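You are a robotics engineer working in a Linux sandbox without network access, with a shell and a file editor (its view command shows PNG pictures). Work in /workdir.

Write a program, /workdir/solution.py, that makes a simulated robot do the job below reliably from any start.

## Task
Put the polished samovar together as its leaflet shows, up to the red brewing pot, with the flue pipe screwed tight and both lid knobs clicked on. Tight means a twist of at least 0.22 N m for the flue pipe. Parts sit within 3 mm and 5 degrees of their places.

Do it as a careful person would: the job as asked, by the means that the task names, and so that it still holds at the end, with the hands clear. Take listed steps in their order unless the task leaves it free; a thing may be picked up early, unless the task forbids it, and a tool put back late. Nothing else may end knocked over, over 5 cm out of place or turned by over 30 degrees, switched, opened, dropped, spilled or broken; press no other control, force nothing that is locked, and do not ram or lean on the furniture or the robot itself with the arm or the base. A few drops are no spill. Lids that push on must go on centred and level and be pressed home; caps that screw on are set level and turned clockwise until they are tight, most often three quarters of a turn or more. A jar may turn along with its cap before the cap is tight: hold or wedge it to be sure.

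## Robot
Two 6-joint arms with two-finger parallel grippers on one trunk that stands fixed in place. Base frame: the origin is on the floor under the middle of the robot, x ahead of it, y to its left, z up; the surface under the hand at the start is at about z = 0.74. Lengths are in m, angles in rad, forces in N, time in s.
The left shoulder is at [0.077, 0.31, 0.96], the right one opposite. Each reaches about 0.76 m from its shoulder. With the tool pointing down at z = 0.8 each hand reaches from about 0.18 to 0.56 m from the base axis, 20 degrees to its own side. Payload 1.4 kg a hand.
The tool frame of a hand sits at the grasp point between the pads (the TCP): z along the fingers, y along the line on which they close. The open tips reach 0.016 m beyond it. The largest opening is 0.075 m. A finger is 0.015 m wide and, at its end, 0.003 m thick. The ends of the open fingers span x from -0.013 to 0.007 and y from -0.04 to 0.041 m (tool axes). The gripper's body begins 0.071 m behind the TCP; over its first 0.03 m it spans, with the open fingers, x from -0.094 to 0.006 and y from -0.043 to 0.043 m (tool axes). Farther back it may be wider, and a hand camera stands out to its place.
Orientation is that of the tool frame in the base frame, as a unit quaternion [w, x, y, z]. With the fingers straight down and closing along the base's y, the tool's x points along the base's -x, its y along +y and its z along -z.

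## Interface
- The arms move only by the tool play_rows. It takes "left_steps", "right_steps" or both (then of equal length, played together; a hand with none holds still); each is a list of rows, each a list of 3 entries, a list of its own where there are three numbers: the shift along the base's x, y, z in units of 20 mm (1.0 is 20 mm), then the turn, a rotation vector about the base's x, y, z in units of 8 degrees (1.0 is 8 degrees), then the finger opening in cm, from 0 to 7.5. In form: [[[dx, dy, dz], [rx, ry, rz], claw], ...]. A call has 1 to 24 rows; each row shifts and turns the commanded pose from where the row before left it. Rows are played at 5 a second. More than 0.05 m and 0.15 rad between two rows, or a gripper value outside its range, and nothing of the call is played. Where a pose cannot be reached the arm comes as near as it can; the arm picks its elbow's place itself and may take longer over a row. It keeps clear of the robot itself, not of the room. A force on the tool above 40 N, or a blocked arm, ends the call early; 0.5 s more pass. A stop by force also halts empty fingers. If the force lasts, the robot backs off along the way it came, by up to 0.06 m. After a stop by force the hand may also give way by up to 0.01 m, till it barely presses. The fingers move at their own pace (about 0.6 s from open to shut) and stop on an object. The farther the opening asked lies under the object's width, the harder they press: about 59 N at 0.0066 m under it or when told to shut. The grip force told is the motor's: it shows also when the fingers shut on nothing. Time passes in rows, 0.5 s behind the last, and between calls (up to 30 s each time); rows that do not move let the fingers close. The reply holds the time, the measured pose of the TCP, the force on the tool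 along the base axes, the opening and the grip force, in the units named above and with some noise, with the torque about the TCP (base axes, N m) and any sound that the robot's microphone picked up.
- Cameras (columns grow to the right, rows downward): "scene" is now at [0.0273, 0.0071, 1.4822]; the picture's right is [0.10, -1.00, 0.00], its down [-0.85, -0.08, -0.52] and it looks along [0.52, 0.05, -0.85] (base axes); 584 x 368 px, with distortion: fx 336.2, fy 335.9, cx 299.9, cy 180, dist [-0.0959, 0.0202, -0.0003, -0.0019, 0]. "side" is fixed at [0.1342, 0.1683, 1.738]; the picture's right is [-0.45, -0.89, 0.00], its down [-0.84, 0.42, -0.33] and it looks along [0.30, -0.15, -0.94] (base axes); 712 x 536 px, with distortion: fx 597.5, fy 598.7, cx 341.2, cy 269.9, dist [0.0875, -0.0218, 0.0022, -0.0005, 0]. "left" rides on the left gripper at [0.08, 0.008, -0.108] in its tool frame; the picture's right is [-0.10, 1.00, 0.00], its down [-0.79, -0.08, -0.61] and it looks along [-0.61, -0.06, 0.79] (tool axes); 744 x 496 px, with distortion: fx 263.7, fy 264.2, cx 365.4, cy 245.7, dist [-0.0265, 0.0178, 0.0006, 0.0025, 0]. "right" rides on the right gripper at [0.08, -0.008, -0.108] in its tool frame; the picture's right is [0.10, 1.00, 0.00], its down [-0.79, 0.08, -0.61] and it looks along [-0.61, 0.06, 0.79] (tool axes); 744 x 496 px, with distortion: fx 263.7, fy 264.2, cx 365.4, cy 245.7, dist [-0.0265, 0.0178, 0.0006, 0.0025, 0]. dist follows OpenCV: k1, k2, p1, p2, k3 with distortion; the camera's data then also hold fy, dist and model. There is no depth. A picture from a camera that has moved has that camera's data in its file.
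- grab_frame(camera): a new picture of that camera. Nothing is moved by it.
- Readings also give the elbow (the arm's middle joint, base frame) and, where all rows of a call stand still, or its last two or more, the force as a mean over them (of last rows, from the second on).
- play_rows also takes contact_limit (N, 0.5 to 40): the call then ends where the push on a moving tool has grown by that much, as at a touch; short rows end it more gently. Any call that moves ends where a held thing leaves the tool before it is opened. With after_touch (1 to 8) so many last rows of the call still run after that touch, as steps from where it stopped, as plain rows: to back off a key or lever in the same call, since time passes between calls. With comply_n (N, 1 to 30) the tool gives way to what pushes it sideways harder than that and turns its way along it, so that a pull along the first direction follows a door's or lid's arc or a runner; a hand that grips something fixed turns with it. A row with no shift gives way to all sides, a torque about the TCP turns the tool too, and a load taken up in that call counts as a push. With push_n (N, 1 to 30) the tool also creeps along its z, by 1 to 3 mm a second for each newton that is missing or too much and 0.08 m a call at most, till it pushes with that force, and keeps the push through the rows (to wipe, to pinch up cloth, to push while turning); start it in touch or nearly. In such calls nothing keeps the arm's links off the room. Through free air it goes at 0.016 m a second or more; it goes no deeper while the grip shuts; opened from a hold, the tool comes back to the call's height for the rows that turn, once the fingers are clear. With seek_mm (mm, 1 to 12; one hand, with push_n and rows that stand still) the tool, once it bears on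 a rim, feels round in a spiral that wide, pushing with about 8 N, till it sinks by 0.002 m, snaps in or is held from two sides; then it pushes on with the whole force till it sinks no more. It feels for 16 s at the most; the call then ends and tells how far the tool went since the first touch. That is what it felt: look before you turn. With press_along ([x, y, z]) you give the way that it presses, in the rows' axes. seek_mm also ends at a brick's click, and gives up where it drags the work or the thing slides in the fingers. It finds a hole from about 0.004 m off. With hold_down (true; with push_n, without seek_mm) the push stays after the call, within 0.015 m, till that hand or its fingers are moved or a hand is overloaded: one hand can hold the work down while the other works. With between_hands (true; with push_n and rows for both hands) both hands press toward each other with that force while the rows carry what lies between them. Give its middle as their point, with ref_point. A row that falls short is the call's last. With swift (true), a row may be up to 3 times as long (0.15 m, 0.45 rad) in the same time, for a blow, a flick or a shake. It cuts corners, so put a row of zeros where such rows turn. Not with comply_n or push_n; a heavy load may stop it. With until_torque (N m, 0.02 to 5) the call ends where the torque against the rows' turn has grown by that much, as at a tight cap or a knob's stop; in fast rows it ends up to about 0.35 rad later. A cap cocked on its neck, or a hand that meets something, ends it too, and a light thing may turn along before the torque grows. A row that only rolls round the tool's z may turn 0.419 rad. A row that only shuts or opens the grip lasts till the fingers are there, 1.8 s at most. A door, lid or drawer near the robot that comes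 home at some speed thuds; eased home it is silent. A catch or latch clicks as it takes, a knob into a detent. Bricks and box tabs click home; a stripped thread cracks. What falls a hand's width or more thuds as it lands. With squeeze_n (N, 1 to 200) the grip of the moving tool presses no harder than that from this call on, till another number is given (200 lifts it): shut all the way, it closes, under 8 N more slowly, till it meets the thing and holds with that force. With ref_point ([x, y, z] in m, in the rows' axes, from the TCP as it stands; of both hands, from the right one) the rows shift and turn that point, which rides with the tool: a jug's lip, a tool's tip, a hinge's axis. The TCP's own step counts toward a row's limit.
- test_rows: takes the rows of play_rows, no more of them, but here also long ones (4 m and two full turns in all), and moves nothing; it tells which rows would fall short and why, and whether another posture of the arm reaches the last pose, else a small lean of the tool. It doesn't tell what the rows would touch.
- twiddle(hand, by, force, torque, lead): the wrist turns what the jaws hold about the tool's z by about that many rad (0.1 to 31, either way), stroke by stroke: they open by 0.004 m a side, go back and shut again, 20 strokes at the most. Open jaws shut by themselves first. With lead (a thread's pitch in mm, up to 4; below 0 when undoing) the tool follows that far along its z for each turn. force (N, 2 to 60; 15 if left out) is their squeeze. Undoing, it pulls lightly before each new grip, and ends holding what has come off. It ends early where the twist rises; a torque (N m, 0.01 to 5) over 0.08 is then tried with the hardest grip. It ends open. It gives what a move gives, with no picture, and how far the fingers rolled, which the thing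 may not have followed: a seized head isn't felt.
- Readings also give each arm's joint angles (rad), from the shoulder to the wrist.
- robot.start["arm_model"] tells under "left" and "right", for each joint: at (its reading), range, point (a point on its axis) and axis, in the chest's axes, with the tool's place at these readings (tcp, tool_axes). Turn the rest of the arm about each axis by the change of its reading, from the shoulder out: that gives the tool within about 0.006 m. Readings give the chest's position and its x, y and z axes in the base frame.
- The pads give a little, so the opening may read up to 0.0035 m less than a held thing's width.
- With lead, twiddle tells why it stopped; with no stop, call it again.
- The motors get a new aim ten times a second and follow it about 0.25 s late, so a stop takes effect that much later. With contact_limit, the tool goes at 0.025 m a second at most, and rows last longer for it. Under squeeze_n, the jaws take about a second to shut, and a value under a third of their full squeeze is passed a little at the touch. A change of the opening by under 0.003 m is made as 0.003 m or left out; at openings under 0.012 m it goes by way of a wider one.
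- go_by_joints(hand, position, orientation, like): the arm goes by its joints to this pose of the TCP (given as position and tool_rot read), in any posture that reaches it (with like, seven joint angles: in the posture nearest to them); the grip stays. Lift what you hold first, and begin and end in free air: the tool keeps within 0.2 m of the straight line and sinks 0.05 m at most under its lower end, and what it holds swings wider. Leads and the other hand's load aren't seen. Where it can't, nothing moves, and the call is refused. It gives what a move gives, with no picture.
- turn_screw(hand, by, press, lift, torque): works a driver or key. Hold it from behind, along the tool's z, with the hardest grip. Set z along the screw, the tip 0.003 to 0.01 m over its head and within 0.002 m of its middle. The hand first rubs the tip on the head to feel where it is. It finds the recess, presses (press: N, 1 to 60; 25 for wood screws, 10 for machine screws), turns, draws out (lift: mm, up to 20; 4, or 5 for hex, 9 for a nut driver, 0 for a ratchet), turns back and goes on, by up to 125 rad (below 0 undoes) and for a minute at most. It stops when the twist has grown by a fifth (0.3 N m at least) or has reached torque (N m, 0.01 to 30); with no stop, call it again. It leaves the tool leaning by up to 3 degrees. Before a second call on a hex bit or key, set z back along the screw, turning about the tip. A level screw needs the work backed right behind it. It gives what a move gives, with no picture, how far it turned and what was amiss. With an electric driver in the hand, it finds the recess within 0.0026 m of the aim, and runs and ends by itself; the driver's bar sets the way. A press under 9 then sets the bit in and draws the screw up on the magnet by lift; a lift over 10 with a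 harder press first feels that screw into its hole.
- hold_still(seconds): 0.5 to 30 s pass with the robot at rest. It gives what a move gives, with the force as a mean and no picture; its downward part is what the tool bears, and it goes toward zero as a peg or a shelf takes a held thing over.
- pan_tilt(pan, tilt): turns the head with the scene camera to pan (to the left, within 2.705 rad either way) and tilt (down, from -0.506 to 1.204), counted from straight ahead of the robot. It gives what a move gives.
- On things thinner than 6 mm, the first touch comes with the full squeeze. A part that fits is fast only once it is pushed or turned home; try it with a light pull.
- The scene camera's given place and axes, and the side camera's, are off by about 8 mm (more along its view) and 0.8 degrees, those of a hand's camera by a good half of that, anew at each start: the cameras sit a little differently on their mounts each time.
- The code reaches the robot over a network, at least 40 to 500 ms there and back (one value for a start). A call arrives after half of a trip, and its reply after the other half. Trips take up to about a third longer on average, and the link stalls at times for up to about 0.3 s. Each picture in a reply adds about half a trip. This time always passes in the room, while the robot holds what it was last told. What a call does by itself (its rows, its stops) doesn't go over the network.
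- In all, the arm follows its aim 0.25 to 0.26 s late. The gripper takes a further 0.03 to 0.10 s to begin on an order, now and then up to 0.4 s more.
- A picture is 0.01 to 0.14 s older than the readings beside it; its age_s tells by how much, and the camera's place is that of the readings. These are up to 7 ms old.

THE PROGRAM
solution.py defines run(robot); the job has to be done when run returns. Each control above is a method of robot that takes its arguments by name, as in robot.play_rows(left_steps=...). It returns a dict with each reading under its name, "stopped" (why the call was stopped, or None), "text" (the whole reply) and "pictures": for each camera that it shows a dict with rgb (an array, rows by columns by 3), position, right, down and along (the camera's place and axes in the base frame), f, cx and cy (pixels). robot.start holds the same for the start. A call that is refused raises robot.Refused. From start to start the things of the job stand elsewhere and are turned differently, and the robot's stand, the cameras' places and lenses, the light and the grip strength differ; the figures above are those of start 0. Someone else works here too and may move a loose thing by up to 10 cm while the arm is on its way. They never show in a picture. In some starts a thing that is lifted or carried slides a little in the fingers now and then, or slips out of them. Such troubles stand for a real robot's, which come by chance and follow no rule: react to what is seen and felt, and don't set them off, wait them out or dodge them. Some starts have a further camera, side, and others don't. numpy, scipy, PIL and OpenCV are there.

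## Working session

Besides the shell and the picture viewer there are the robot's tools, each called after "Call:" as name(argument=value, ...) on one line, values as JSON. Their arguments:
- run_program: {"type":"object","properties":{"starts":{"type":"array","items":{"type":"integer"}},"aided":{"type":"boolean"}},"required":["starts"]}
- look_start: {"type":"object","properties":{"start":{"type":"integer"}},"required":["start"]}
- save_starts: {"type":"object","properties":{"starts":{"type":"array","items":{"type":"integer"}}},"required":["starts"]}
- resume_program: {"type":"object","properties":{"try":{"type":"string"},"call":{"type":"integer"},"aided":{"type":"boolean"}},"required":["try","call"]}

Start 0 reads:
t: 0.0
left_position: [0.2707, 0.4485, 0.9669]
left_tool_rot: [0.0, -0.002, 1.0, 0.004]
left_force: [0.4, -0.6, -1.4]
left_moment: [0.0, 0.0, 0.02]
left_grip_width: 0.0749
left_gripper_force: 0.0
left_joint angles: [-0.524, 0.086, 0.0, 1.789, 1.264, 1.578, -0.52]
left_elbow: [0.097, 0.321, 1.2231]
right_position: [0.2944, -0.1593, 0.9951]
right_tool_rot: [0.005, 0.0, 1.0, 0.007]
right_force: [0.5, -0.5, 0.4]
right_moment: [0.02, 0.0, -0.01]
right_grip_width: 0.0749
right_gripper_force: 0.1
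right_joint angles: [0.463, 0.138, 0.0, 1.616, 1.372, 1.562, 0.463]
right_elbow: [0.111, -0.2749, 1.2209]
chest position: [-0.0001, -0.0, 0.9599]
chest axes: [[1.0, 0.0, 0.0], [0.0, 1.0, 0.0], [0.0, 0.0, 1.0]]
head pan, tilt: [0.098, 1.025]
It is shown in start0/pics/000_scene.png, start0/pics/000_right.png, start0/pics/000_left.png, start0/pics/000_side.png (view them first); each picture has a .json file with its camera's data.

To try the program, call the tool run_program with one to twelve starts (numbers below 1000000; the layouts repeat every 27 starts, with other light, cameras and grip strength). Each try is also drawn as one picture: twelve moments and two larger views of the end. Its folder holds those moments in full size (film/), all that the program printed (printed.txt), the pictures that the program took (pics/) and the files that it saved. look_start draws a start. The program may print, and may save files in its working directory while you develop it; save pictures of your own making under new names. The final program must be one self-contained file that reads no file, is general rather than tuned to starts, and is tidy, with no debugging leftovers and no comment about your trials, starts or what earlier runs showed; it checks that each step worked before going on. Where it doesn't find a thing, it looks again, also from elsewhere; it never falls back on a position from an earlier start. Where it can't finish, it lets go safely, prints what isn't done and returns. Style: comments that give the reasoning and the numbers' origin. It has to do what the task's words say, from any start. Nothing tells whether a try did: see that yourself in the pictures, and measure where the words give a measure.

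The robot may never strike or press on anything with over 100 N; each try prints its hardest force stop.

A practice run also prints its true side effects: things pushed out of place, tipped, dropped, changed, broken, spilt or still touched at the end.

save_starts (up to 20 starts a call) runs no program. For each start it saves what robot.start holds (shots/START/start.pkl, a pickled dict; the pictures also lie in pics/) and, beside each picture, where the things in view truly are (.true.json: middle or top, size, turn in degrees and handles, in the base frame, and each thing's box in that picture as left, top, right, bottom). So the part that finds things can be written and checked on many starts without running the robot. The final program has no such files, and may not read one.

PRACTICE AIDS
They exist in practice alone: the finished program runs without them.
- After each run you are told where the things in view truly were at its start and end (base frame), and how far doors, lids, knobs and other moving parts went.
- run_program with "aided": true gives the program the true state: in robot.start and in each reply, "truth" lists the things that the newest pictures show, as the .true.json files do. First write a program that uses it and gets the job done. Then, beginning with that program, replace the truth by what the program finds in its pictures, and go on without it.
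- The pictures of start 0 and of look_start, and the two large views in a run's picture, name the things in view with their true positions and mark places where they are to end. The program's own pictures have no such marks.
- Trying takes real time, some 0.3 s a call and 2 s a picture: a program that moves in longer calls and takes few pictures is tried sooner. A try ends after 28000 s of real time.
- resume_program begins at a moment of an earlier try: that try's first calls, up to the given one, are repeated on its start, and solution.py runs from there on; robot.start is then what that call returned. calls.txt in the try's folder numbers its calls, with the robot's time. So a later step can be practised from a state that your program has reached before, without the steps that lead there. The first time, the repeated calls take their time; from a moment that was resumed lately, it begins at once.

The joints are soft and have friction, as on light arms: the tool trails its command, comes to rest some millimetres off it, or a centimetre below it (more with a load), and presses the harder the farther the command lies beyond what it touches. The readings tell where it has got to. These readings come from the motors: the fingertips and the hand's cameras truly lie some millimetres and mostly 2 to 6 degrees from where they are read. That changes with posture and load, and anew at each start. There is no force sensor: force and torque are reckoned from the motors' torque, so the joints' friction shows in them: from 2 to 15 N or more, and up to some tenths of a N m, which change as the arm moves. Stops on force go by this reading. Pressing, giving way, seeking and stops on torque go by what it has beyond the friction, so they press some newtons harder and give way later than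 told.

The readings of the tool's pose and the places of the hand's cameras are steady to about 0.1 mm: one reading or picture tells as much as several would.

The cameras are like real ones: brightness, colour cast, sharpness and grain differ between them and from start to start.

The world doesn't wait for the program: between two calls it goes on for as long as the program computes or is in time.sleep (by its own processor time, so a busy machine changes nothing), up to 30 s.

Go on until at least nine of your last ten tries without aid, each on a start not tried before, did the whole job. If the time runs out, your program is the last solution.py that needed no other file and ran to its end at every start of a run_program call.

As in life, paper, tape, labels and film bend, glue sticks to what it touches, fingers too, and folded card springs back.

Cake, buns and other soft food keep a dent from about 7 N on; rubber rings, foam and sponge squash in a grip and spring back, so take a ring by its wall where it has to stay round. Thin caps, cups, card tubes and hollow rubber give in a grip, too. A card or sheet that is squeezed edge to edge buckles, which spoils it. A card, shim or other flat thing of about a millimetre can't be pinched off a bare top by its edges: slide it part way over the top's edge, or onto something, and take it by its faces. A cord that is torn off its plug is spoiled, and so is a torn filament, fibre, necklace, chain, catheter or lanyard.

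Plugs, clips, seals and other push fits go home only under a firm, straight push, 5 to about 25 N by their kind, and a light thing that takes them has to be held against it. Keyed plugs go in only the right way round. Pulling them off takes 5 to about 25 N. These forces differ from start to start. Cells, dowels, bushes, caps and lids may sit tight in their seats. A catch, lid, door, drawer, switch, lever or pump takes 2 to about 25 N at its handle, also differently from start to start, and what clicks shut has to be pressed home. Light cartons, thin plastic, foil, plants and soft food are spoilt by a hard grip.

```bash
cd /workdir; ls -laR . | head -60; cat start0/pics/*.json; nproc; free -g
```

```text
.:
total 16
drwxr-xr-x  4 agent agent 4096 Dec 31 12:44 .
drwxr-xr-x 22 root  root  4096 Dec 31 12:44 ..
drwxr-xr-x  2 agent agent 4096 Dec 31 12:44 pics
drwxr-xr-x  3 agent agent 4096 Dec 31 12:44 start0

./pics:
total 8
drwxr-xr-x 2 agent agent 4096 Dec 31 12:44 .
drwxr-xr-x 4 agent agent 4096 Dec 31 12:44 ..

./start0:
total 12
drwxr-xr-x 3 agent agent 4096 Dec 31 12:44 .
drwxr-xr-x 4 agent agent 4096 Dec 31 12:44 ..
drwxr-xr-x 2 agent agent 4096 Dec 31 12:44 pics

./start0/pics:
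total 1992
drwxr-xr-x 2 agent agent   4096 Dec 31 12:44 .
drwxr-xr-x 3 agent agent   4096 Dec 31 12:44 ..
-rw-r--r-- 1 agent agent    275 Jan  1  1970 000_left.json
-rw-r--r-- 1 agent agent 560384 Jan  1  1970 000_left.png
-rw-r--r-- 1 agent agent    275 Jan  1  1970 000_right.json
-rw-r--r-- 1 agent agent 543713 Jan  1  1970 000_right.png
-rw-r--r-- 1 agent agent    276 Jan  1  1970 000_scene.json
-rw-r--r-- 1 agent agent 370366 Jan  1  1970 000_scene.png
-rw-r--r-- 1 agent agent    275 Jan  1  1970 000_side.json
-rw-r--r-- 1 agent agent 533917 Jan  1  1970 000_side.png
{"position": [0.1909, 0.456, 1.0745], "right": [0.0926, 0.9957, 0.0077], "down": [0.788, -0.0781, 0.6107], "along": [0.6086, -0.0504, -0.7919], "f": 263.7, "cx": 365.4, "cy": 245.7, "fy": 264.2, "dist": [-0.0265, 0.0178, 0.0006, 0.0025, 0], "model": "radial", "age_s": 0.044}{"position": [0.2129, -0.1691, 1.1012], "right": [-0.0987, 0.995, 0.0137], "down": [0.7812, 0.0689, 0.6205], "along": [0.6165, 0.072, -0.7841], "f": 263.7, "cx": 365.4, "cy": 245.7, "fy": 264.2, "dist": [-0.0265, 0.0178, 0.0006, 0.0025, 0], "model": "radial", "age_s": 0.042}{"position": [0.0273, 0.0071, 1.4822], "right": [0.0971, -0.9953, 0.0], "down": [-0.8505, -0.083, -0.5194], "along": [0.517, 0.0504, -0.8545], "f": 336.2, "cx": 299.9, "cy": 180.0, "fy": 335.9, "dist": [-0.0959, 0.0202, -0.0003, -0.0019, 0], "model": "radial", "age_s": 0.023}{"position": [0.1342, 0.1683, 1.738], "right": [-0.4504, -0.8928, 0.0], "down": [-0.8425, 0.425, -0.3309], "along": [0.2955, -0.149, -0.9437], "f": 597.5, "cx": 341.2, "cy": 269.9, "fy": 598.7, "dist": [0.0875, -0.0218, 0.0022, -0.0005, 0], "model": "radial", "age_s": 0.069}2
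               total        used        free      shared  buff/cache   available
Mem:               3           0           3           0           0           3
Swap:              0           0           0
```

View /workdir/start0/pics/000_scene.png

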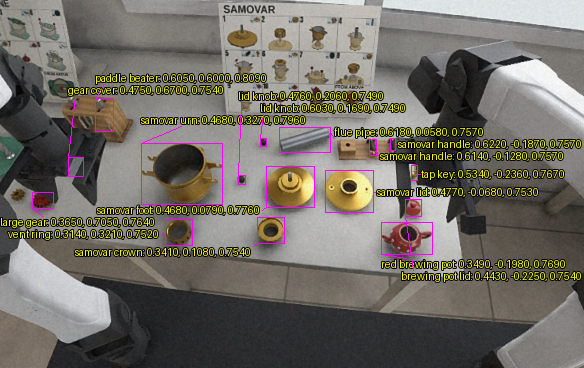

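View /workdir/start0/pics/000_side.png

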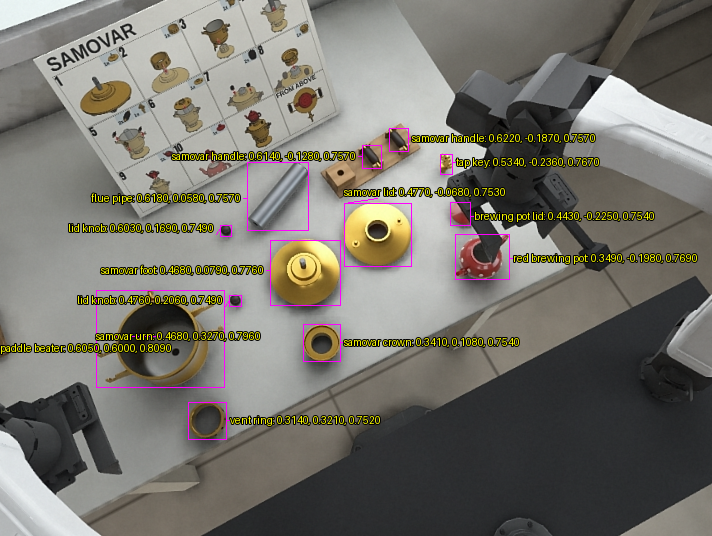

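View /workdir/start0/pics/000_left.png

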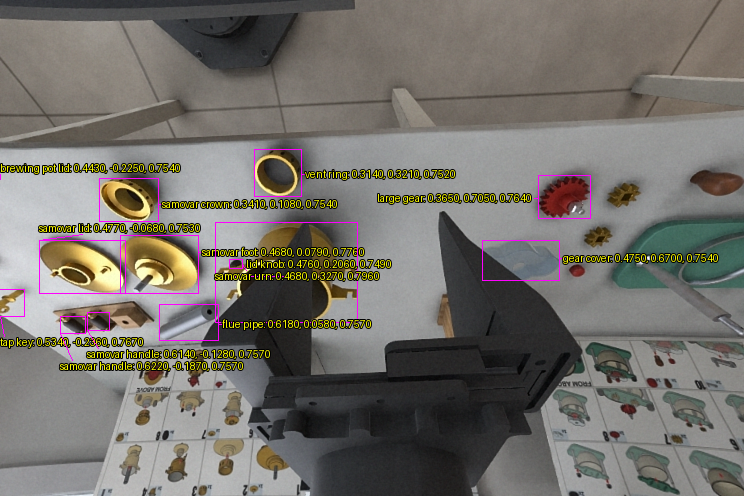

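View /workdir/start0/pics/000_right.png

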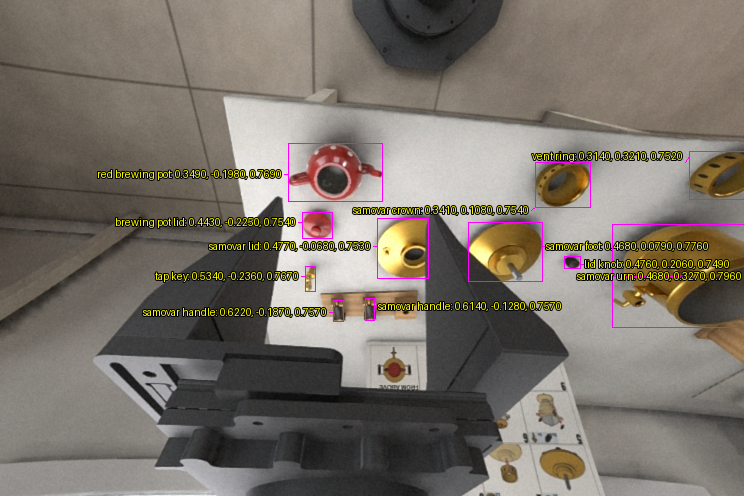

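Call:
save_starts(starts=[0,1,2,3,4,5,6,7,8,9,10,11,12,13,14,15,16,17,18,19])

```text
shots/0: start.pkl, pics/000_scene.true.json, pics/000_right.true.json, pics/000_left.true.json, pics/000_side.true.json
shots/1: start.pkl, pics/000_scene.true.json, pics/000_right.true.json, pics/000_left.true.json, pics/000_side.true.json
shots/2: start.pkl, pics/000_scene.true.json, pics/000_right.true.json, pics/000_left.true.json, pics/000_side.true.json
shots/3: start.pkl, pics/000_scene.true.json, pics/000_right.true.json, pics/000_left.true.json, pics/000_side.true.json
shots/4: start.pkl, pics/000_scene.true.json, pics/000_right.true.json, pics/000_left.true.json, pics/000_side.true.json
shots/5: start.pkl, pics/000_scene.true.json, pics/000_right.true.json, pics/000_left.true.json, pics/000_side.true.json
shots/6: start.pkl, pics/000_scene.true.json, pics/000_right.true.json, pics/000_left.true.json, pics/000_side.true.json
shots/7: start.pkl, pics/000_scene.true.json, pics/000_right.true.json, pics/000_left.true.json, pics/000_side.true.json
shots/8: start.pkl, pics/000_scene.true.json, pics/000_right.true.json, pics/000_left.true.json, pics/000_side.true.json
shots/9: start.pkl, pics/000_scene.true.json, pics/000_right.true.json, pics/000_left.true.json, pics/000_side.true.json
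shots/10: start.pkl, pics/000_scene.true.json, pics/000_right.true.json, pics/000_left.true.json, pics/000_side.true.json
shots/11: start.pkl, pics/000_scene.true.json, pics/000_right.true.json, pics/000_left.true.json, pics/000_side.true.json
shots/12: start.pkl, pics/000_scene.true.json, pics/000_right.true.json, pics/000_left.true.json, pics/000_side.true.json
shots/13: start.pkl, pics/000_scene.true.json, pics/000_right.true.json, pics/000_left.true.json, pics/000_side.true.json
shots/14: start.pkl, pics/000_scene.true.json, pics/000_right.true.json, pics/000_left.true.json, pics/000_side.true.json
shots/15: start.pkl, pics/000_scene.true.json, pics/000_right.true.json, pics/000_left.true.json, pics/000_side.true.json
shots/16: start.pkl, pics/000_scene.true.json, pics/000_right.true.json, pics/000_left.true.json, pics/000_side.true.json
shots/17: start.pkl, pics/000_scene.true.json, pics/000_right.true.json, pics/000_left.true.json, pics/000_side.true.json
shots/18: start.pkl, pics/000_scene.true.json, pics/000_right.true.json, pics/000_left.true.json, pics/000_side.true.json
shots/19: start.pkl, pics/000_scene.true.json, pics/000_right.true.json, pics/000_left.true.json, pics/000_side.true.json
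```

Call:
look_start(start=1)

```text
t: 0.0
left_position: [0.2701, -0.0326, 0.9716]
left_tool_rot: [0.0, 0.004, 1.0, -0.006]
left_force: [-0.9, 0.6, 0.2]
left_moment: [-0.02, -0.02, 0.01]
left_grip_width: 0.0752
left_gripper_force: 0.1
left_joint angles: [0.916, 0.588, 0.0, 1.094, 1.45, 1.564, 0.908]
left_elbow: [0.1609, 0.1679, 1.1799]
right_position: [0.292, -0.2647, 0.994]
right_tool_rot: [0.002, -0.001, 1.0, 0.005]
right_force: [0.0, -0.2, -0.2]
right_moment: [0.0, 0.02, 0.02]
right_grip_width: 0.0752
right_gripper_force: 0.0
right_joint angles: [0.122, 0.019, 0.0, 1.751, 1.368, 1.562, 0.12]
right_elbow: [0.085, -0.2971, 1.2239]
chest position: [-0.0001, 0.0001, 0.96]
chest axes: [[1.0, 0.0, 0.0], [0.0, 1.0, 0.0], [0.0, 0.0, 1.0]]
head pan, tilt: [0.052, 1.127]
pictures: runs/002_start1/pics/000_scene.png, runs/002_start1/pics/000_right.png, runs/002_start1/pics/000_left.png, runs/002_start1/pics/000_side.png
```

Call:
save_starts(starts=[20,21,22,23,24,25,26,27,28,29,30,31,32,33,34,35,36,37,38,39])

```text
shots/20: start.pkl, pics/000_scene.true.json, pics/000_right.true.json, pics/000_left.true.json, pics/000_side.true.json
shots/21: start.pkl, pics/000_scene.true.json, pics/000_right.true.json, pics/000_left.true.json, pics/000_side.true.json
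shots/22: start.pkl, pics/000_scene.true.json, pics/000_right.true.json, pics/000_left.true.json, pics/000_side.true.json
shots/23: start.pkl, pics/000_scene.true.json, pics/000_right.true.json, pics/000_left.true.json, pics/000_side.true.json
shots/24: start.pkl, pics/000_scene.true.json, pics/000_right.true.json, pics/000_left.true.json, pics/000_side.true.json
shots/25: start.pkl, pics/000_scene.true.json, pics/000_right.true.json, pics/000_left.true.json, pics/000_side.true.json
shots/26: start.pkl, pics/000_scene.true.json, pics/000_right.true.json, pics/000_left.true.json, pics/000_side.true.json
shots/27: start.pkl, pics/000_scene.true.json, pics/000_right.true.json, pics/000_left.true.json, pics/000_side.true.json
shots/28: start.pkl, pics/000_scene.true.json, pics/000_right.true.json, pics/000_left.true.json, pics/000_side.true.json
shots/29: start.pkl, pics/000_scene.true.json, pics/000_right.true.json, pics/000_left.true.json, pics/000_side.true.json
shots/30: start.pkl, pics/000_scene.true.json, pics/000_right.true.json, pics/000_left.true.json, pics/000_side.true.json
shots/31: start.pkl, pics/000_scene.true.json, pics/000_right.true.json, pics/000_left.true.json, pics/000_side.true.json
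shots/32: start.pkl, pics/000_scene.true.json, pics/000_right.true.json, pics/000_left.true.json, pics/000_side.true.json
shots/33: start.pkl, pics/000_scene.true.json, pics/000_right.true.json, pics/000_left.true.json, pics/000_side.true.json
shots/34: start.pkl, pics/000_scene.true.json, pics/000_right.true.json, pics/000_left.true.json, pics/000_side.true.json
shots/35: start.pkl, pics/000_scene.true.json, pics/000_right.true.json, pics/000_left.true.json, pics/000_side.true.json
shots/36: start.pkl, pics/000_scene.true.json, pics/000_right.true.json, pics/000_left.true.json, pics/000_side.true.json
shots/37: start.pkl, pics/000_scene.true.json, pics/000_right.true.json, pics/000_left.true.json, pics/000_side.true.json
shots/38: start.pkl, pics/000_scene.true.json, pics/000_right.true.json, pics/000_left.true.json, pics/000_side.true.json
shots/39: start.pkl, pics/000_scene.true.json, pics/000_right.true.json, pics/000_left.true.json, pics/000_side.true.json
```

```bash
cd /workdir; cat shots/0/pics/000_scene.true.json; echo; python -c "
import pickle
d=pickle.load(open('shots/0/start.pkl','rb'))
for k,v in d.items():
    if k=='pictures':
        for c,p in v.items(): print(c,{a:(b.shape if a=='rgb' else b) for a,b in p.items()})
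    else: print(k,v)
"; python -V; pip list 2>/dev/null; which gcc g++ cc clang
```

```text
{"time_s": 0.0, "things": [{"name": "samovar foot", "centre": [0.468, 0.079, 0.776], "size": [0.12, 0.12, 0.072], "yaw": -87.0, "tilt": 0, "foot_top_z": [0.74, 0.812], "box": [266, 166, 314, 207]}, {"name": "vent ring", "centre": [0.314, 0.321, 0.752], "size": [0.054, 0.054, 0.024], "yaw": -174.0, "tilt": 0, "foot_top_z": [0.74, 0.764], "box": [165, 219, 192, 245]}, {"name": "samovar urn", "centre": [0.468, 0.327, 0.796], "size": [0.182, 0.174, 0.112], "yaw": 89.0, "tilt": 0, "foot_top_z": [0.74, 0.852], "box": [141, 143, 222, 204]}, {"name": "tap key", "centre": [0.534, -0.236, 0.767], "size": [0.031, 0.017, 0.055], "yaw": -174.0, "tilt": 0, "foot_top_z": [0.74, 0.795], "box": [411, 165, 417, 180]}, {"name": "samovar handle", "centre": [0.614, -0.128, 0.757], "size": [0.017, 0.054, 0.017], "yaw": -82.0, "tilt": 14, "foot_top_z": [0.747, 0.767], "box": [369, 139, 376, 155]}, {"name": "samovar handle", "centre": [0.622, -0.187, 0.757], "size": [0.017, 0.054, 0.017], "yaw": -82.0, "tilt": 14, "foot_top_z": [0.747, 0.767], "box": [390, 138, 395, 150]}, {"name": "samovar lid", "centre": [0.477, -0.068, 0.753], "size": [0.12, 0.12, 0.026], "yaw": -88.0, "tilt": 0, "foot_top_z": [0.74, 0.766], "box": [325, 170, 373, 212]}, {"name": "samovar crown", "centre": [0.341, 0.108, 0.754], "size": [0.061, 0.061, 0.029], "yaw": 119.0, "tilt": 0, "foot_top_z": [0.74, 0.769], "box": [257, 217, 284, 243]}, {"name": "red brewing pot", "centre": [0.349, -0.198, 0.769], "size": [0.121, 0.072, 0.058], "yaw": -78.0, "tilt": 0, "foot_top_z": [0.74, 0.798], "box": [381, 222, 432, 254]}, {"name": "brewing pot lid", "centre": [0.443, -0.225, 0.754], "size": [0.046, 0.046, 0.029], "yaw": -106.0, "tilt": 0, "foot_top_z":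 [0.74, 0.769], "box": [405, 199, 421, 216]}, {"name": "flue pipe", "centre": [0.618, 0.058, 0.757], "size": [0.034, 0.034, 0.136], "yaw": -62.0, "tilt": 90, "foot_top_z": [0.74, 0.774], "box": [279, 127, 330, 152]}, {"name": "lid knob", "centre": [0.603, 0.169, 0.749], "size": [0.018, 0.018, 0.019], "yaw": 15.0, "tilt": 0, "foot_top_z": [0.74, 0.759], "box": [260, 138, 266, 146]}, {"name": "lid knob", "centre": [0.476, 0.206, 0.749], "size": [0.018, 0.018, 0.019], "yaw": -122.0, "tilt": 0, "foot_top_z": [0.74, 0.759], "box": [238, 175, 245, 184]}, {"name": "large gear", "centre": [0.365, 0.705, 0.764], "size": [0.059, 0.058, 0.049], "yaw": -90.0, "tilt": 0, "foot_top_z": [0.74, 0.789], "box": [32, 192, 53, 208]}, {"name": "gear cover", "centre": [0.475, 0.67, 0.754], "size": [0.124, 0.069, 0.028], "yaw": -90.0, "tilt": 0, "foot_top_z": [0.74, 0.767], "box": [68, 157, 83, 176]}, {"name": "paddle beater", "centre": [0.605, 0.6, 0.809], "size": [0.022, 0.04, 0.115], "yaw": -90.0, "tilt": 0, "foot_top_z": [0.752, 0.867], "box": [95, 98, 113, 131]}]}
stopped None
text t: 0.0
left_position: [0.2707, 0.4485, 0.9669]
left_tool_rot: [0.0, -0.002, 1.0, 0.004]
left_force: [0.4, -0.6, -1.4]
left_moment: [0.0, 0.0, 0.02]
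left_grip_width: 0.0749
left_gripper_force: 0.0
left_joint angles: [-0.524, 0.086, 0.0, 1.789, 1.264, 1.578, -0.52]
left_elbow: [0.097, 0.321, 1.2231]
right_position: [0.2944, -0.1593, 0.9951]
right_tool_rot: [0.005, 0.0, 1.0, 0.007]
right_force: [0.5, -0.5, 0.4]
right_moment: [0.02, 0.0, -0.01]
right_grip_width: 0.0749
right_gripper_force: 0.1
right_joint angles: [0.463, 0.138, 0.0, 1.616, 1.372, 1.562, 0.463]
right_elbow: [0.111, -0.2749, 1.2209]
chest position: [-0.0001, -0.0, 0.9599]
chest axes: [[1.0, 0.0, 0.0], [0.0, 1.0, 0.0], [0.0, 0.0, 1.0]]
head pan, tilt: [0.098, 1.025]
t 0.0
left_position [0.2707, 0.4485, 0.9669]
left_tool_rot [0.0, -0.002, 1.0, 0.004]
left_force [0.4, -0.6, -1.4]
left_moment [0.0, 0.0, 0.02]
left_grip_width 0.0749
left_gripper_force 0.0
left_joint angles [-0.524, 0.086, 0.0, 1.789, 1.264, 1.578, -0.52]
left_elbow [0.097, 0.321, 1.2231]
right_position [0.2944, -0.1593, 0.9951]
right_tool_rot [0.005, 0.0, 1.0, 0.007]
right_force [0.5, -0.5, 0.4]
right_moment [0.02, 0.0, -0.01]
right_grip_width 0.0749
right_gripper_force 0.1
right_joint angles [0.463, 0.138, 0.0, 1.616, 1.372, 1.562, 0.463]
right_elbow [0.111, -0.2749, 1.2209]
chest position [-0.0001, -0.0, 0.9599]
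chest axes [[1.0, 0.0, 0.0], [0.0, 1.0, 0.0], [0.0, 0.0, 1.0]]
head pan, tilt [0.098, 1.025]
scene {'position': array([0.0273, 0.0071, 1.4822]), 'right': array([ 0.0971, -0.9953,  0.    ]), 'down': array([-0.8505, -0.083 , -0.5194]), 'along': array([ 0.517 ,  0.0504, -0.8545]), 'f': 336.2, 'cx': 299.9, 'cy': 180.0, 'fy': 335.9, 'dist': array([-0.0959,  0.0202, -0.0003, -0.0019,  0.    ]), 'model': 'radial', 'age_s': 0.023, 'rgb': (368, 584, 3)}
right {'position': array([ 0.2129, -0.1691,  1.1012]), 'right': array([-0.0987,  0.995 ,  0.0137]), 'down': array([0.7812, 0.0689, 0.6205]), 'along': array([ 0.6165,  0.072 , -0.7841]), 'f': 263.7, 'cx': 365.4, 'cy': 245.7, 'fy': 264.2, 'dist': array([-0.0265,  0.0178,  0.0006,  0.0025,  0.    ]), 'model': 'radial', 'age_s': 0.042, 'rgb': (496, 744, 3)}
left {'position': array([0.1909, 0.456 , 1.0745]), 'right': array([0.0926, 0.9957, 0.0077]), 'down': array([ 0.788 , -0.0781,  0.6107]), 'along': array([ 0.6086, -0.0504, -0.7919]), 'f': 263.7, 'cx': 365.4, 'cy': 245.7, 'fy': 264.2, 'dist': array([-0.0265,  0.0178,  0.0006,  0.0025,  0.    ]), 'model': 'radial', 'age_s': 0.044, 'rgb': (496, 744, 3)}
side {'position': array([0.1342, 0.1683, 1.738 ]), 'right': array([-0.4504, -0.8928,  0.    ]), 'down': array([-0.8425,  0.425 , -0.3309]), 'along': array([ 0.2955, -0.149 , -0.9437]), 'f': 597.5, 'cx': 341.2, 'cy': 269.9, 'fy': 598.7, 'dist': array([ 0.0875, -0.0218,  0.0022, -0.0005,  0.    ]), 'model': 'radial', 'age_s': 0.069, 'rgb': (536, 712, 3)}
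arm_model {'left': {'at': [-0.52412, 0.08517, 0.0, 1.78931, 1.26397, 1.5776, -0.51993], 'range': [[-2.58309, 3.01942], [-1.53589, 2.05949], [0.0, 0.0], [0.03491, 3.05433], [-1.53589, 1.53589], [0.03491, 3.10669], [-2.05949, 2.05949]], 'point': [[0.06, 0.3, -0.0409], [0.0773, 0.31, 0.0], [0.0773, 0.31, 0.0], [0.0968, 0.3212, 0.263], [0.3147, 0.4472, 0.247], [0.3491, 0.4671, 0.1731], [0.3149, 0.4476, 0.1377]], 'axis': [[0.0, 0.0, -1.0], [-0.5004, 0.8658, 0.0], [0.0, 0.0, 0.0], [-0.5004, 0.8658, 0.0], [-0.5004, 0.8658, 0.0], [0.8658, 0.5004, 0.0032], [0.0007, -0.0075, 1.0]], 'slides': [False, False, False, False, False, False, False], 'tcp': [0.2708, 0.4484, 0.0068], 'tool_axes': [[-1.0, -0.0041, 0.0006], [-0.0041, 1.0, 0.0075], [-0.0007, 0.0075, -1.0]]}, 'right': {'at': [0.46321, 0.13875, 0.0, 1.61548, 1.372, 1.5619, 0.46304], 'range': [[-2.58309, 3.01942], [-1.53589, 2.05949], [0.0, 0.0], [0.03491, 3.05433], [-1.53589, 1.53589], [0.03491, 3.10669], [-2.05949, 2.05949]], 'point': [[0.06, -0.3, -0.0409], [0.0779, -0.291, 0.0], [0.0779, -0.291, 0.0], [0.1105, -0.2747, 0.2615], [0.3358, -0.1622, 0.2758], [0.3722, -0.1441, 0.2024], [0.3372, -0.1612, 0.1665]], 'axis': [[0.0, 0.0, 1.0], [-0.4468, 0.8946, 0.0], [0.0, 0.0, 0.0], [-0.4468, 0.8946, 0.0], [-0.4468, 0.8946, 0.0], [-0.8945, -0.4468, -0.0153], [0.0098, 0.0147, -0.9998]], 'slides': [False, False, False, False, False, False, False], 'tcp': [0.2945, -0.1593, 0.0351], 'tool_axes': [[-1.0, -0.0002, -0.0098], [-0.0004, 0.9999, 0.0147], [0.0098, 0.0147, -0.9998]]}}
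Python 3.13.15which: no gcc in (/usr/local/sbin:/usr/local/bin:/usr/sbin:/usr/bin:/sbin:/bin)
which: no g++ in (/usr/local/sbin:/usr/local/bin:/usr/sbin:/usr/bin:/sbin:/bin)
which: no cc in (/usr/local/sbin:/usr/local/bin:/usr/sbin:/usr/bin:/sbin:/bin)
which: no clang in (/usr/local/sbin:/usr/local/bin:/usr/sbin:/usr/bin:/sbin:/bin)
```

```bash
cd /workdir; python -c "
import numpy,scipy,cv2,PIL
print(numpy.__version__,scipy.__version__,cv2.__version__,PIL.__version__)
import pkgutil
print([m.name for m in pkgutil.iter_modules() if 'site-packages' in str(m.module_finder)])
"
mkdir -p tools tmp
cat > tools/lay.py <<'E'
import json,glob,pickle,sys
def truth(s):
    T={}
    for f in glob.glob(f'/workdir/shots/{s}/pics/*.true.json'):
        for t in json.load(open(f))['things']:
            T[(t['name'],tuple(t.get('centre',t.get('top',[]))))]=t
    return sorted(T.values(),key=lambda t:t['name'])
if __name__=='__main__':
  for s in map(int,sys.argv[1:]):
    d=pickle.load(open(f'/workdir/shots/{s}/start.pkl','rb'))
    print('==',s,d['left_position'],d['right_position'],d['chest position'],d['head pan, tilt'],{c:p['rgb'].shape for c,p in d['pictures'].items()})
    for t in truth(s): print('  ',{k:v for k,v in t.items() if k!='box'})
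E
python tools/lay.py 0 1 2 27
```

```text
2.3.5 1.16.1 4.12.0 12.3.0
['OpenGL', 'PIL', 'absl', 'etils', 'fsspec', 'glfw', 'importlib_resources', 'mujoco', 'numpy', 'scipy', 'typing_extensions', 'zipp']
== 0 [0.2707, 0.4485, 0.9669] [0.2944, -0.1593, 0.9951] [-0.0001, -0.0, 0.9599] [0.098, 1.025] {'scene': (368, 584, 3), 'right': (496, 744, 3), 'left': (496, 744, 3), 'side': (536, 712, 3)}
   {'name': 'brewing pot lid', 'centre': [0.443, -0.225, 0.754], 'size': [0.046, 0.046, 0.029], 'yaw': -106.0, 'tilt': 0, 'foot_top_z': [0.74, 0.769]}
   {'name': 'flue pipe', 'centre': [0.618, 0.058, 0.757], 'size': [0.034, 0.034, 0.136], 'yaw': -62.0, 'tilt': 90, 'foot_top_z': [0.74, 0.774]}
   {'name': 'gear cover', 'centre': [0.475, 0.67, 0.754], 'size': [0.124, 0.069, 0.028], 'yaw': -90.0, 'tilt': 0, 'foot_top_z': [0.74, 0.767]}
   {'name': 'large gear', 'centre': [0.365, 0.705, 0.764], 'size': [0.059, 0.058, 0.049], 'yaw': -90.0, 'tilt': 0, 'foot_top_z': [0.74, 0.789]}
   {'name': 'lid knob', 'centre': [0.603, 0.169, 0.749], 'size': [0.018, 0.018, 0.019], 'yaw': 15.0, 'tilt': 0, 'foot_top_z': [0.74, 0.759]}
   {'name': 'lid knob', 'centre': [0.476, 0.206, 0.749], 'size': [0.018, 0.018, 0.019], 'yaw': -122.0, 'tilt': 0, 'foot_top_z': [0.74, 0.759]}
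   {'name': 'paddle beater', 'centre': [0.605, 0.6, 0.809], 'size': [0.022, 0.04, 0.115], 'yaw': -90.0, 'tilt': 0, 'foot_top_z': [0.752, 0.867]}
   {'name': 'red brewing pot', 'centre': [0.349, -0.198, 0.769], 'size': [0.121, 0.072, 0.058], 'yaw': -78.0, 'tilt': 0, 'foot_top_z': [0.74, 0.798]}
   {'name': 'samovar crown', 'centre': [0.341, 0.108, 0.754], 'size': [0.061, 0.061, 0.029], 'yaw': 119.0, 'tilt': 0, 'foot_top_z': [0.74, 0.769]}
   {'name': 'samovar foot', 'centre': [0.468, 0.079, 0.776], 'size': [0.12, 0.12, 0.072], 'yaw': -87.0, 'tilt': 0, 'foot_top_z': [0.74, 0.812]}
   {'name': 'samovar handle', 'centre': [0.614, -0.128, 0.757], 'size': [0.017, 0.054, 0.017], 'yaw': -82.0, 'tilt': 14, 'foot_top_z': [0.747, 0.767]}
   {'name': 'samovar handle', 'centre': [0.622, -0.187, 0.757], 'size': [0.017, 0.054, 0.017], 'yaw': -82.0, 'tilt': 14, 'foot_top_z': [0.747, 0.767]}
   {'name': 'samovar lid', 'centre': [0.477, -0.068, 0.753], 'size': [0.12, 0.12, 0.026], 'yaw': -88.0, 'tilt': 0, 'foot_top_z': [0.74, 0.766]}
   {'name': 'samovar urn', 'centre': [0.468, 0.327, 0.796], 'size': [0.182, 0.174, 0.112], 'yaw': 89.0, 'tilt': 0, 'foot_top_z': [0.74, 0.852]}
   {'name': 'tap key', 'centre': [0.534, -0.236, 0.767], 'size': [0.031, 0.017, 0.055], 'yaw': -174.0, 'tilt': 0, 'foot_top_z': [0.74, 0.795]}
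   {'name': 'vent ring', 'centre': [0.314, 0.321, 0.752], 'size': [0.054, 0.054, 0.024], 'yaw': -174.0, 'tilt': 0, 'foot_top_z': [0.74, 0.764]}
== 1 [0.2701, -0.0326, 0.9716] [0.292, -0.2647, 0.994] [-0.0001, 0.0001, 0.96] [0.052, 1.127] {'scene': (368, 584, 3), 'right': (496, 744, 3), 'left': (496, 744, 3), 'side': (536, 712, 3)}
   {'name': 'brewing pot lid', 'centre': [0.446, -0.343, 0.754], 'size': [0.046, 0.046, 0.029], 'yaw': 114.0, 'tilt': 0, 'foot_top_z': [0.74, 0.769]}
   {'name': 'flue pipe', 'centre': [0.283, 0.024, 0.757], 'size': [0.034, 0.034, 0.136], 'yaw': -166.0, 'tilt': 90, 'foot_top_z': [0.74, 0.774]}
   {'name': 'lid knob', 'centre': [0.464, 0.161, 0.749], 'size': [0.018, 0.018, 0.019], 'yaw': 129.0, 'tilt': 0, 'foot_top_z': [0.74, 0.759]}
   {'name': 'lid knob', 'centre': [0.444, -0.285, 0.749], 'size': [0.018, 0.018, 0.019], 'yaw': -92.0, 'tilt': 0, 'foot_top_z': [0.74, 0.759]}
   {'name': 'polishing holder', 'centre': [0.533, -0.199, 0.753], 'size': [0.184, 0.064, 0.026], 'yaw': -92.0, 'tilt': 0, 'foot_top_z': [0.74, 0.766]}
   {'name': 'red brewing pot', 'centre': [0.285, -0.331, 0.769], 'size': [0.121, 0.072, 0.058], 'yaw': -87.0, 'tilt': 0, 'foot_top_z': [0.74, 0.798]}
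   {'name': 'samovar crown', 'centre': [0.231, -0.134, 0.754], 'size': [0.061, 0.061, 0.029], 'yaw': -60.0, 'tilt': 0, 'foot_top_z': [0.74, 0.769]}
   {'name': 'samovar foot', 'centre': [0.461, 0.005, 0.776], 'size': [0.12, 0.12, 0.072], 'yaw': -21.0, 'tilt': 0, 'foot_top_z': [0.74, 0.812]}
   {'name': 'samovar handle', 'centre': [0.533, -0.199, 0.757], 'size': [0.017, 0.054, 0.017], 'yaw': -92.0, 'tilt': 14, 'foot_top_z': [0.747, 0.767]}
   {'name': 'samovar handle', 'centre': [0.531, -0.259, 0.757], 'size': [0.017, 0.054, 0.017], 'yaw': -92.0, 'tilt': 14, 'foot_top_z': [0.747, 0.767]}
   {'name': 'samovar lid', 'centre': [0.365, -0.159, 0.753], 'size': [0.12, 0.12, 0.026], 'yaw': -92.0, 'tilt': 0, 'foot_top_z': [0.74, 0.766]}
   {'name': 'samovar urn', 'centre': [0.334, 0.301, 0.796], 'size': [0.182, 0.174, 0.112], 'yaw': -93.0, 'tilt': 0, 'foot_top_z': [0.74, 0.852]}
   {'name': 'tap key', 'centre': [0.357, -0.394, 0.767], 'size': [0.031, 0.017, 0.055], 'yaw': 20.0, 'tilt': 0, 'foot_top_z': [0.74, 0.795]}
   {'name': 'vent ring', 'centre': [0.341, 0.15, 0.752], 'size': [0.054, 0.054, 0.024], 'yaw': 63.0, 'tilt': 0, 'foot_top_z': [0.74, 0.764]}
== 2 [0.3102, 0.1199, 0.9912] [0.3038, -0.1372, 0.9688] [-0.0002, -0.0001, 0.96] [0.23, 1.058] {'scene': (368, 584, 3), 'right': (496, 744, 3), 'left': (496, 744, 3), 'side': (536, 712, 3)}
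   {'name': 'brewing pot lid', 'centre': [0.41, -0.255, 0.754], 'size': [0.046, 0.046, 0.029], 'yaw': 90.0, 'tilt': 0, 'foot_top_z': [0.74, 0.769]}
   {'name': 'flue pipe', 'centre': [0.626, 0.308, 0.757], 'size': [0.034, 0.034, 0.136], 'yaw': -10.0, 'tilt': 90, 'foot_top_z': [0.74, 0.774]}
   {'name': 'lid knob', 'centre': [0.606, 0.035, 0.749], 'size': [0.018, 0.018, 0.019], 'yaw': -149.0, 'tilt': 0, 'foot_top_z': [0.74, 0.759]}
   {'name': 'lid knob', 'centre': [0.336, 0.179, 0.749], 'size': [0.018, 0.018, 0.019], 'yaw': -113.0, 'tilt': 0, 'foot_top_z': [0.74, 0.759]}
   {'name': 'polishing holder', 'centre': [0.628, -0.143, 0.753], 'size': [0.184, 0.064, 0.026], 'yaw': -97.0, 'tilt': 0, 'foot_top_z': [0.74, 0.766]}
   {'name': 'red brewing pot', 'centre': [0.344, -0.146, 0.769], 'size': [0.121, 0.072, 0.058], 'yaw': -59.0, 'tilt': 0, 'foot_top_z': [0.74, 0.798]}
   {'name': 'samovar crown', 'centre': [0.311, -0.011, 0.754], 'size': [0.061, 0.061, 0.029], 'yaw': -118.0, 'tilt': 0, 'foot_top_z': [0.74, 0.769]}
   {'name': 'samovar foot', 'centre': [0.458, 0.075, 0.776], 'size': [0.12, 0.12, 0.072], 'yaw': -159.0, 'tilt': 0, 'foot_top_z': [0.74, 0.812]}
   {'name': 'samovar handle', 'centre': [0.628, -0.144, 0.757], 'size': [0.017, 0.054, 0.017], 'yaw': -97.0, 'tilt': 14, 'foot_top_z': [0.747, 0.767]}
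   {'name': 'samovar handle', 'centre': [0.62, -0.203, 0.757], 'size': [0.017, 0.054, 0.017], 'yaw': -97.0, 'tilt': 14, 'foot_top_z': [0.747, 0.767]}
   {'name': 'samovar lid', 'centre': [0.494, -0.148, 0.753], 'size': [0.12, 0.12, 0.026], 'yaw': -92.0, 'tilt': 0, 'foot_top_z': [0.74, 0.766]}
   {'name': 'samovar urn', 'centre': [0.415, 0.338, 0.796], 'size': [0.182, 0.174, 0.112], 'yaw': -75.0, 'tilt': 0, 'foot_top_z': [0.74, 0.852]}
   {'name': 'tap key', 'centre': [0.666, 0.05, 0.767], 'size': [0.031, 0.017, 0.055], 'yaw': 163.0, 'tilt': 0, 'foot_top_z': [0.74, 0.795]}
   {'name': 'vent ring', 'centre': [0.616, 0.136, 0.752], 'size': [0.054, 0.054, 0.024], 'yaw': 127.0, 'tilt': 0, 'foot_top_z': [0.74, 0.764]}
== 27 [0.2707, 0.4496, 0.9678] [0.3474, -0.1904, 0.9678] [-0.0001, -0.0, 0.9601] [0.229, 1.065] {'scene': (368, 584, 3), 'right': (496, 744, 3), 'left': (496, 744, 3), 'side': (536, 712, 3)}
   {'name': 'brewing pot lid', 'centre': [0.443, -0.225, 0.754], 'size': [0.046, 0.046, 0.029], 'yaw': -106.0, 'tilt': 0, 'foot_top_z': [0.74, 0.769]}
   {'name': 'flue pipe', 'centre': [0.618, 0.058, 0.757], 'size': [0.034, 0.034, 0.136], 'yaw': -62.0, 'tilt': 90, 'foot_top_z': [0.74, 0.774]}
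   {'name': 'gear cover', 'centre': [0.475, 0.67, 0.754], 'size': [0.124, 0.069, 0.028], 'yaw': -90.0, 'tilt': 0, 'foot_top_z': [0.74, 0.767]}
   {'name': 'large gear', 'centre': [0.365, 0.705, 0.764], 'size': [0.059, 0.058, 0.049], 'yaw': -90.0, 'tilt': 0, 'foot_top_z': [0.74, 0.789]}
   {'name': 'lid knob', 'centre': [0.603, 0.169, 0.749], 'size': [0.018, 0.018, 0.019], 'yaw': 15.0, 'tilt': 0, 'foot_top_z': [0.74, 0.759]}
   {'name': 'lid knob', 'centre': [0.476, 0.206, 0.749], 'size': [0.018, 0.018, 0.019], 'yaw': -122.0, 'tilt': 0, 'foot_top_z': [0.74, 0.759]}
   {'name': 'polishing holder', 'centre': [0.614, -0.127, 0.753], 'size': [0.184, 0.064, 0.026], 'yaw': -82.0, 'tilt': 0, 'foot_top_z': [0.74, 0.766]}
   {'name': 'red brewing pot', 'centre': [0.349, -0.198, 0.769], 'size': [0.121, 0.072, 0.058], 'yaw': -78.0, 'tilt': 0, 'foot_top_z': [0.74, 0.798]}
   {'name': 'samovar crown', 'centre': [0.341, 0.108, 0.754], 'size': [0.061, 0.061, 0.029], 'yaw': 119.0, 'tilt': 0, 'foot_top_z': [0.74, 0.769]}
   {'name': 'samovar foot', 'centre': [0.468, 0.079, 0.776], 'size': [0.12, 0.12, 0.072], 'yaw': -87.0, 'tilt': 0, 'foot_top_z': [0.74, 0.812]}
   {'name': 'samovar handle', 'centre': [0.614, -0.128, 0.757], 'size': [0.017, 0.054, 0.017], 'yaw': -82.0, 'tilt': 14, 'foot_top_z': [0.747, 0.767]}
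   {'name': 'samovar handle', 'centre': [0.622, -0.187, 0.757], 'size': [0.017, 0.054, 0.017], 'yaw': -82.0, 'tilt': 14, 'foot_top_z': [0.747, 0.767]}
   {'name': 'samovar lid', 'centre': [0.477, -0.068, 0.753], 'size': [0.12, 0.12, 0.026], 'yaw': -88.0, 'tilt': 0, 'foot_top_z': [0.74, 0.766]}
   {'name': 'samovar urn', 'centre': [0.468, 0.327, 0.796], 'size': [0.182, 0.174, 0.112], 'yaw': 89.0, 'tilt': 0, 'foot_top_z': [0.74, 0.852]}
   {'name': 'tap key', 'centre': [0.534, -0.236, 0.767], 'size': [0.031, 0.017, 0.055], 'yaw': -174.0, 'tilt': 0, 'foot_top_z': [0.74, 0.795]}
   {'name': 'vent ring', 'centre': [0.314, 0.321, 0.752], 'size': [0.054, 0.054, 0.024], 'yaw': -174.0, 'tilt': 0, 'foot_top_z': [0.74, 0.764]}
```

```bash
cd /workdir; python -c "
import cv2,numpy as np
for k in range(3):
  ims=[cv2.resize(cv2.imread(f'shots/{s}/pics/000_scene.png'),(584,368)) for s in range(9*k,9*k+9)]
  cv2.imwrite(f'tmp/m{k}.png',np.vstack([np.hstack(ims[i*3:i*3+3]) for i in range(3)]))
"
```

```text
(no output)
```

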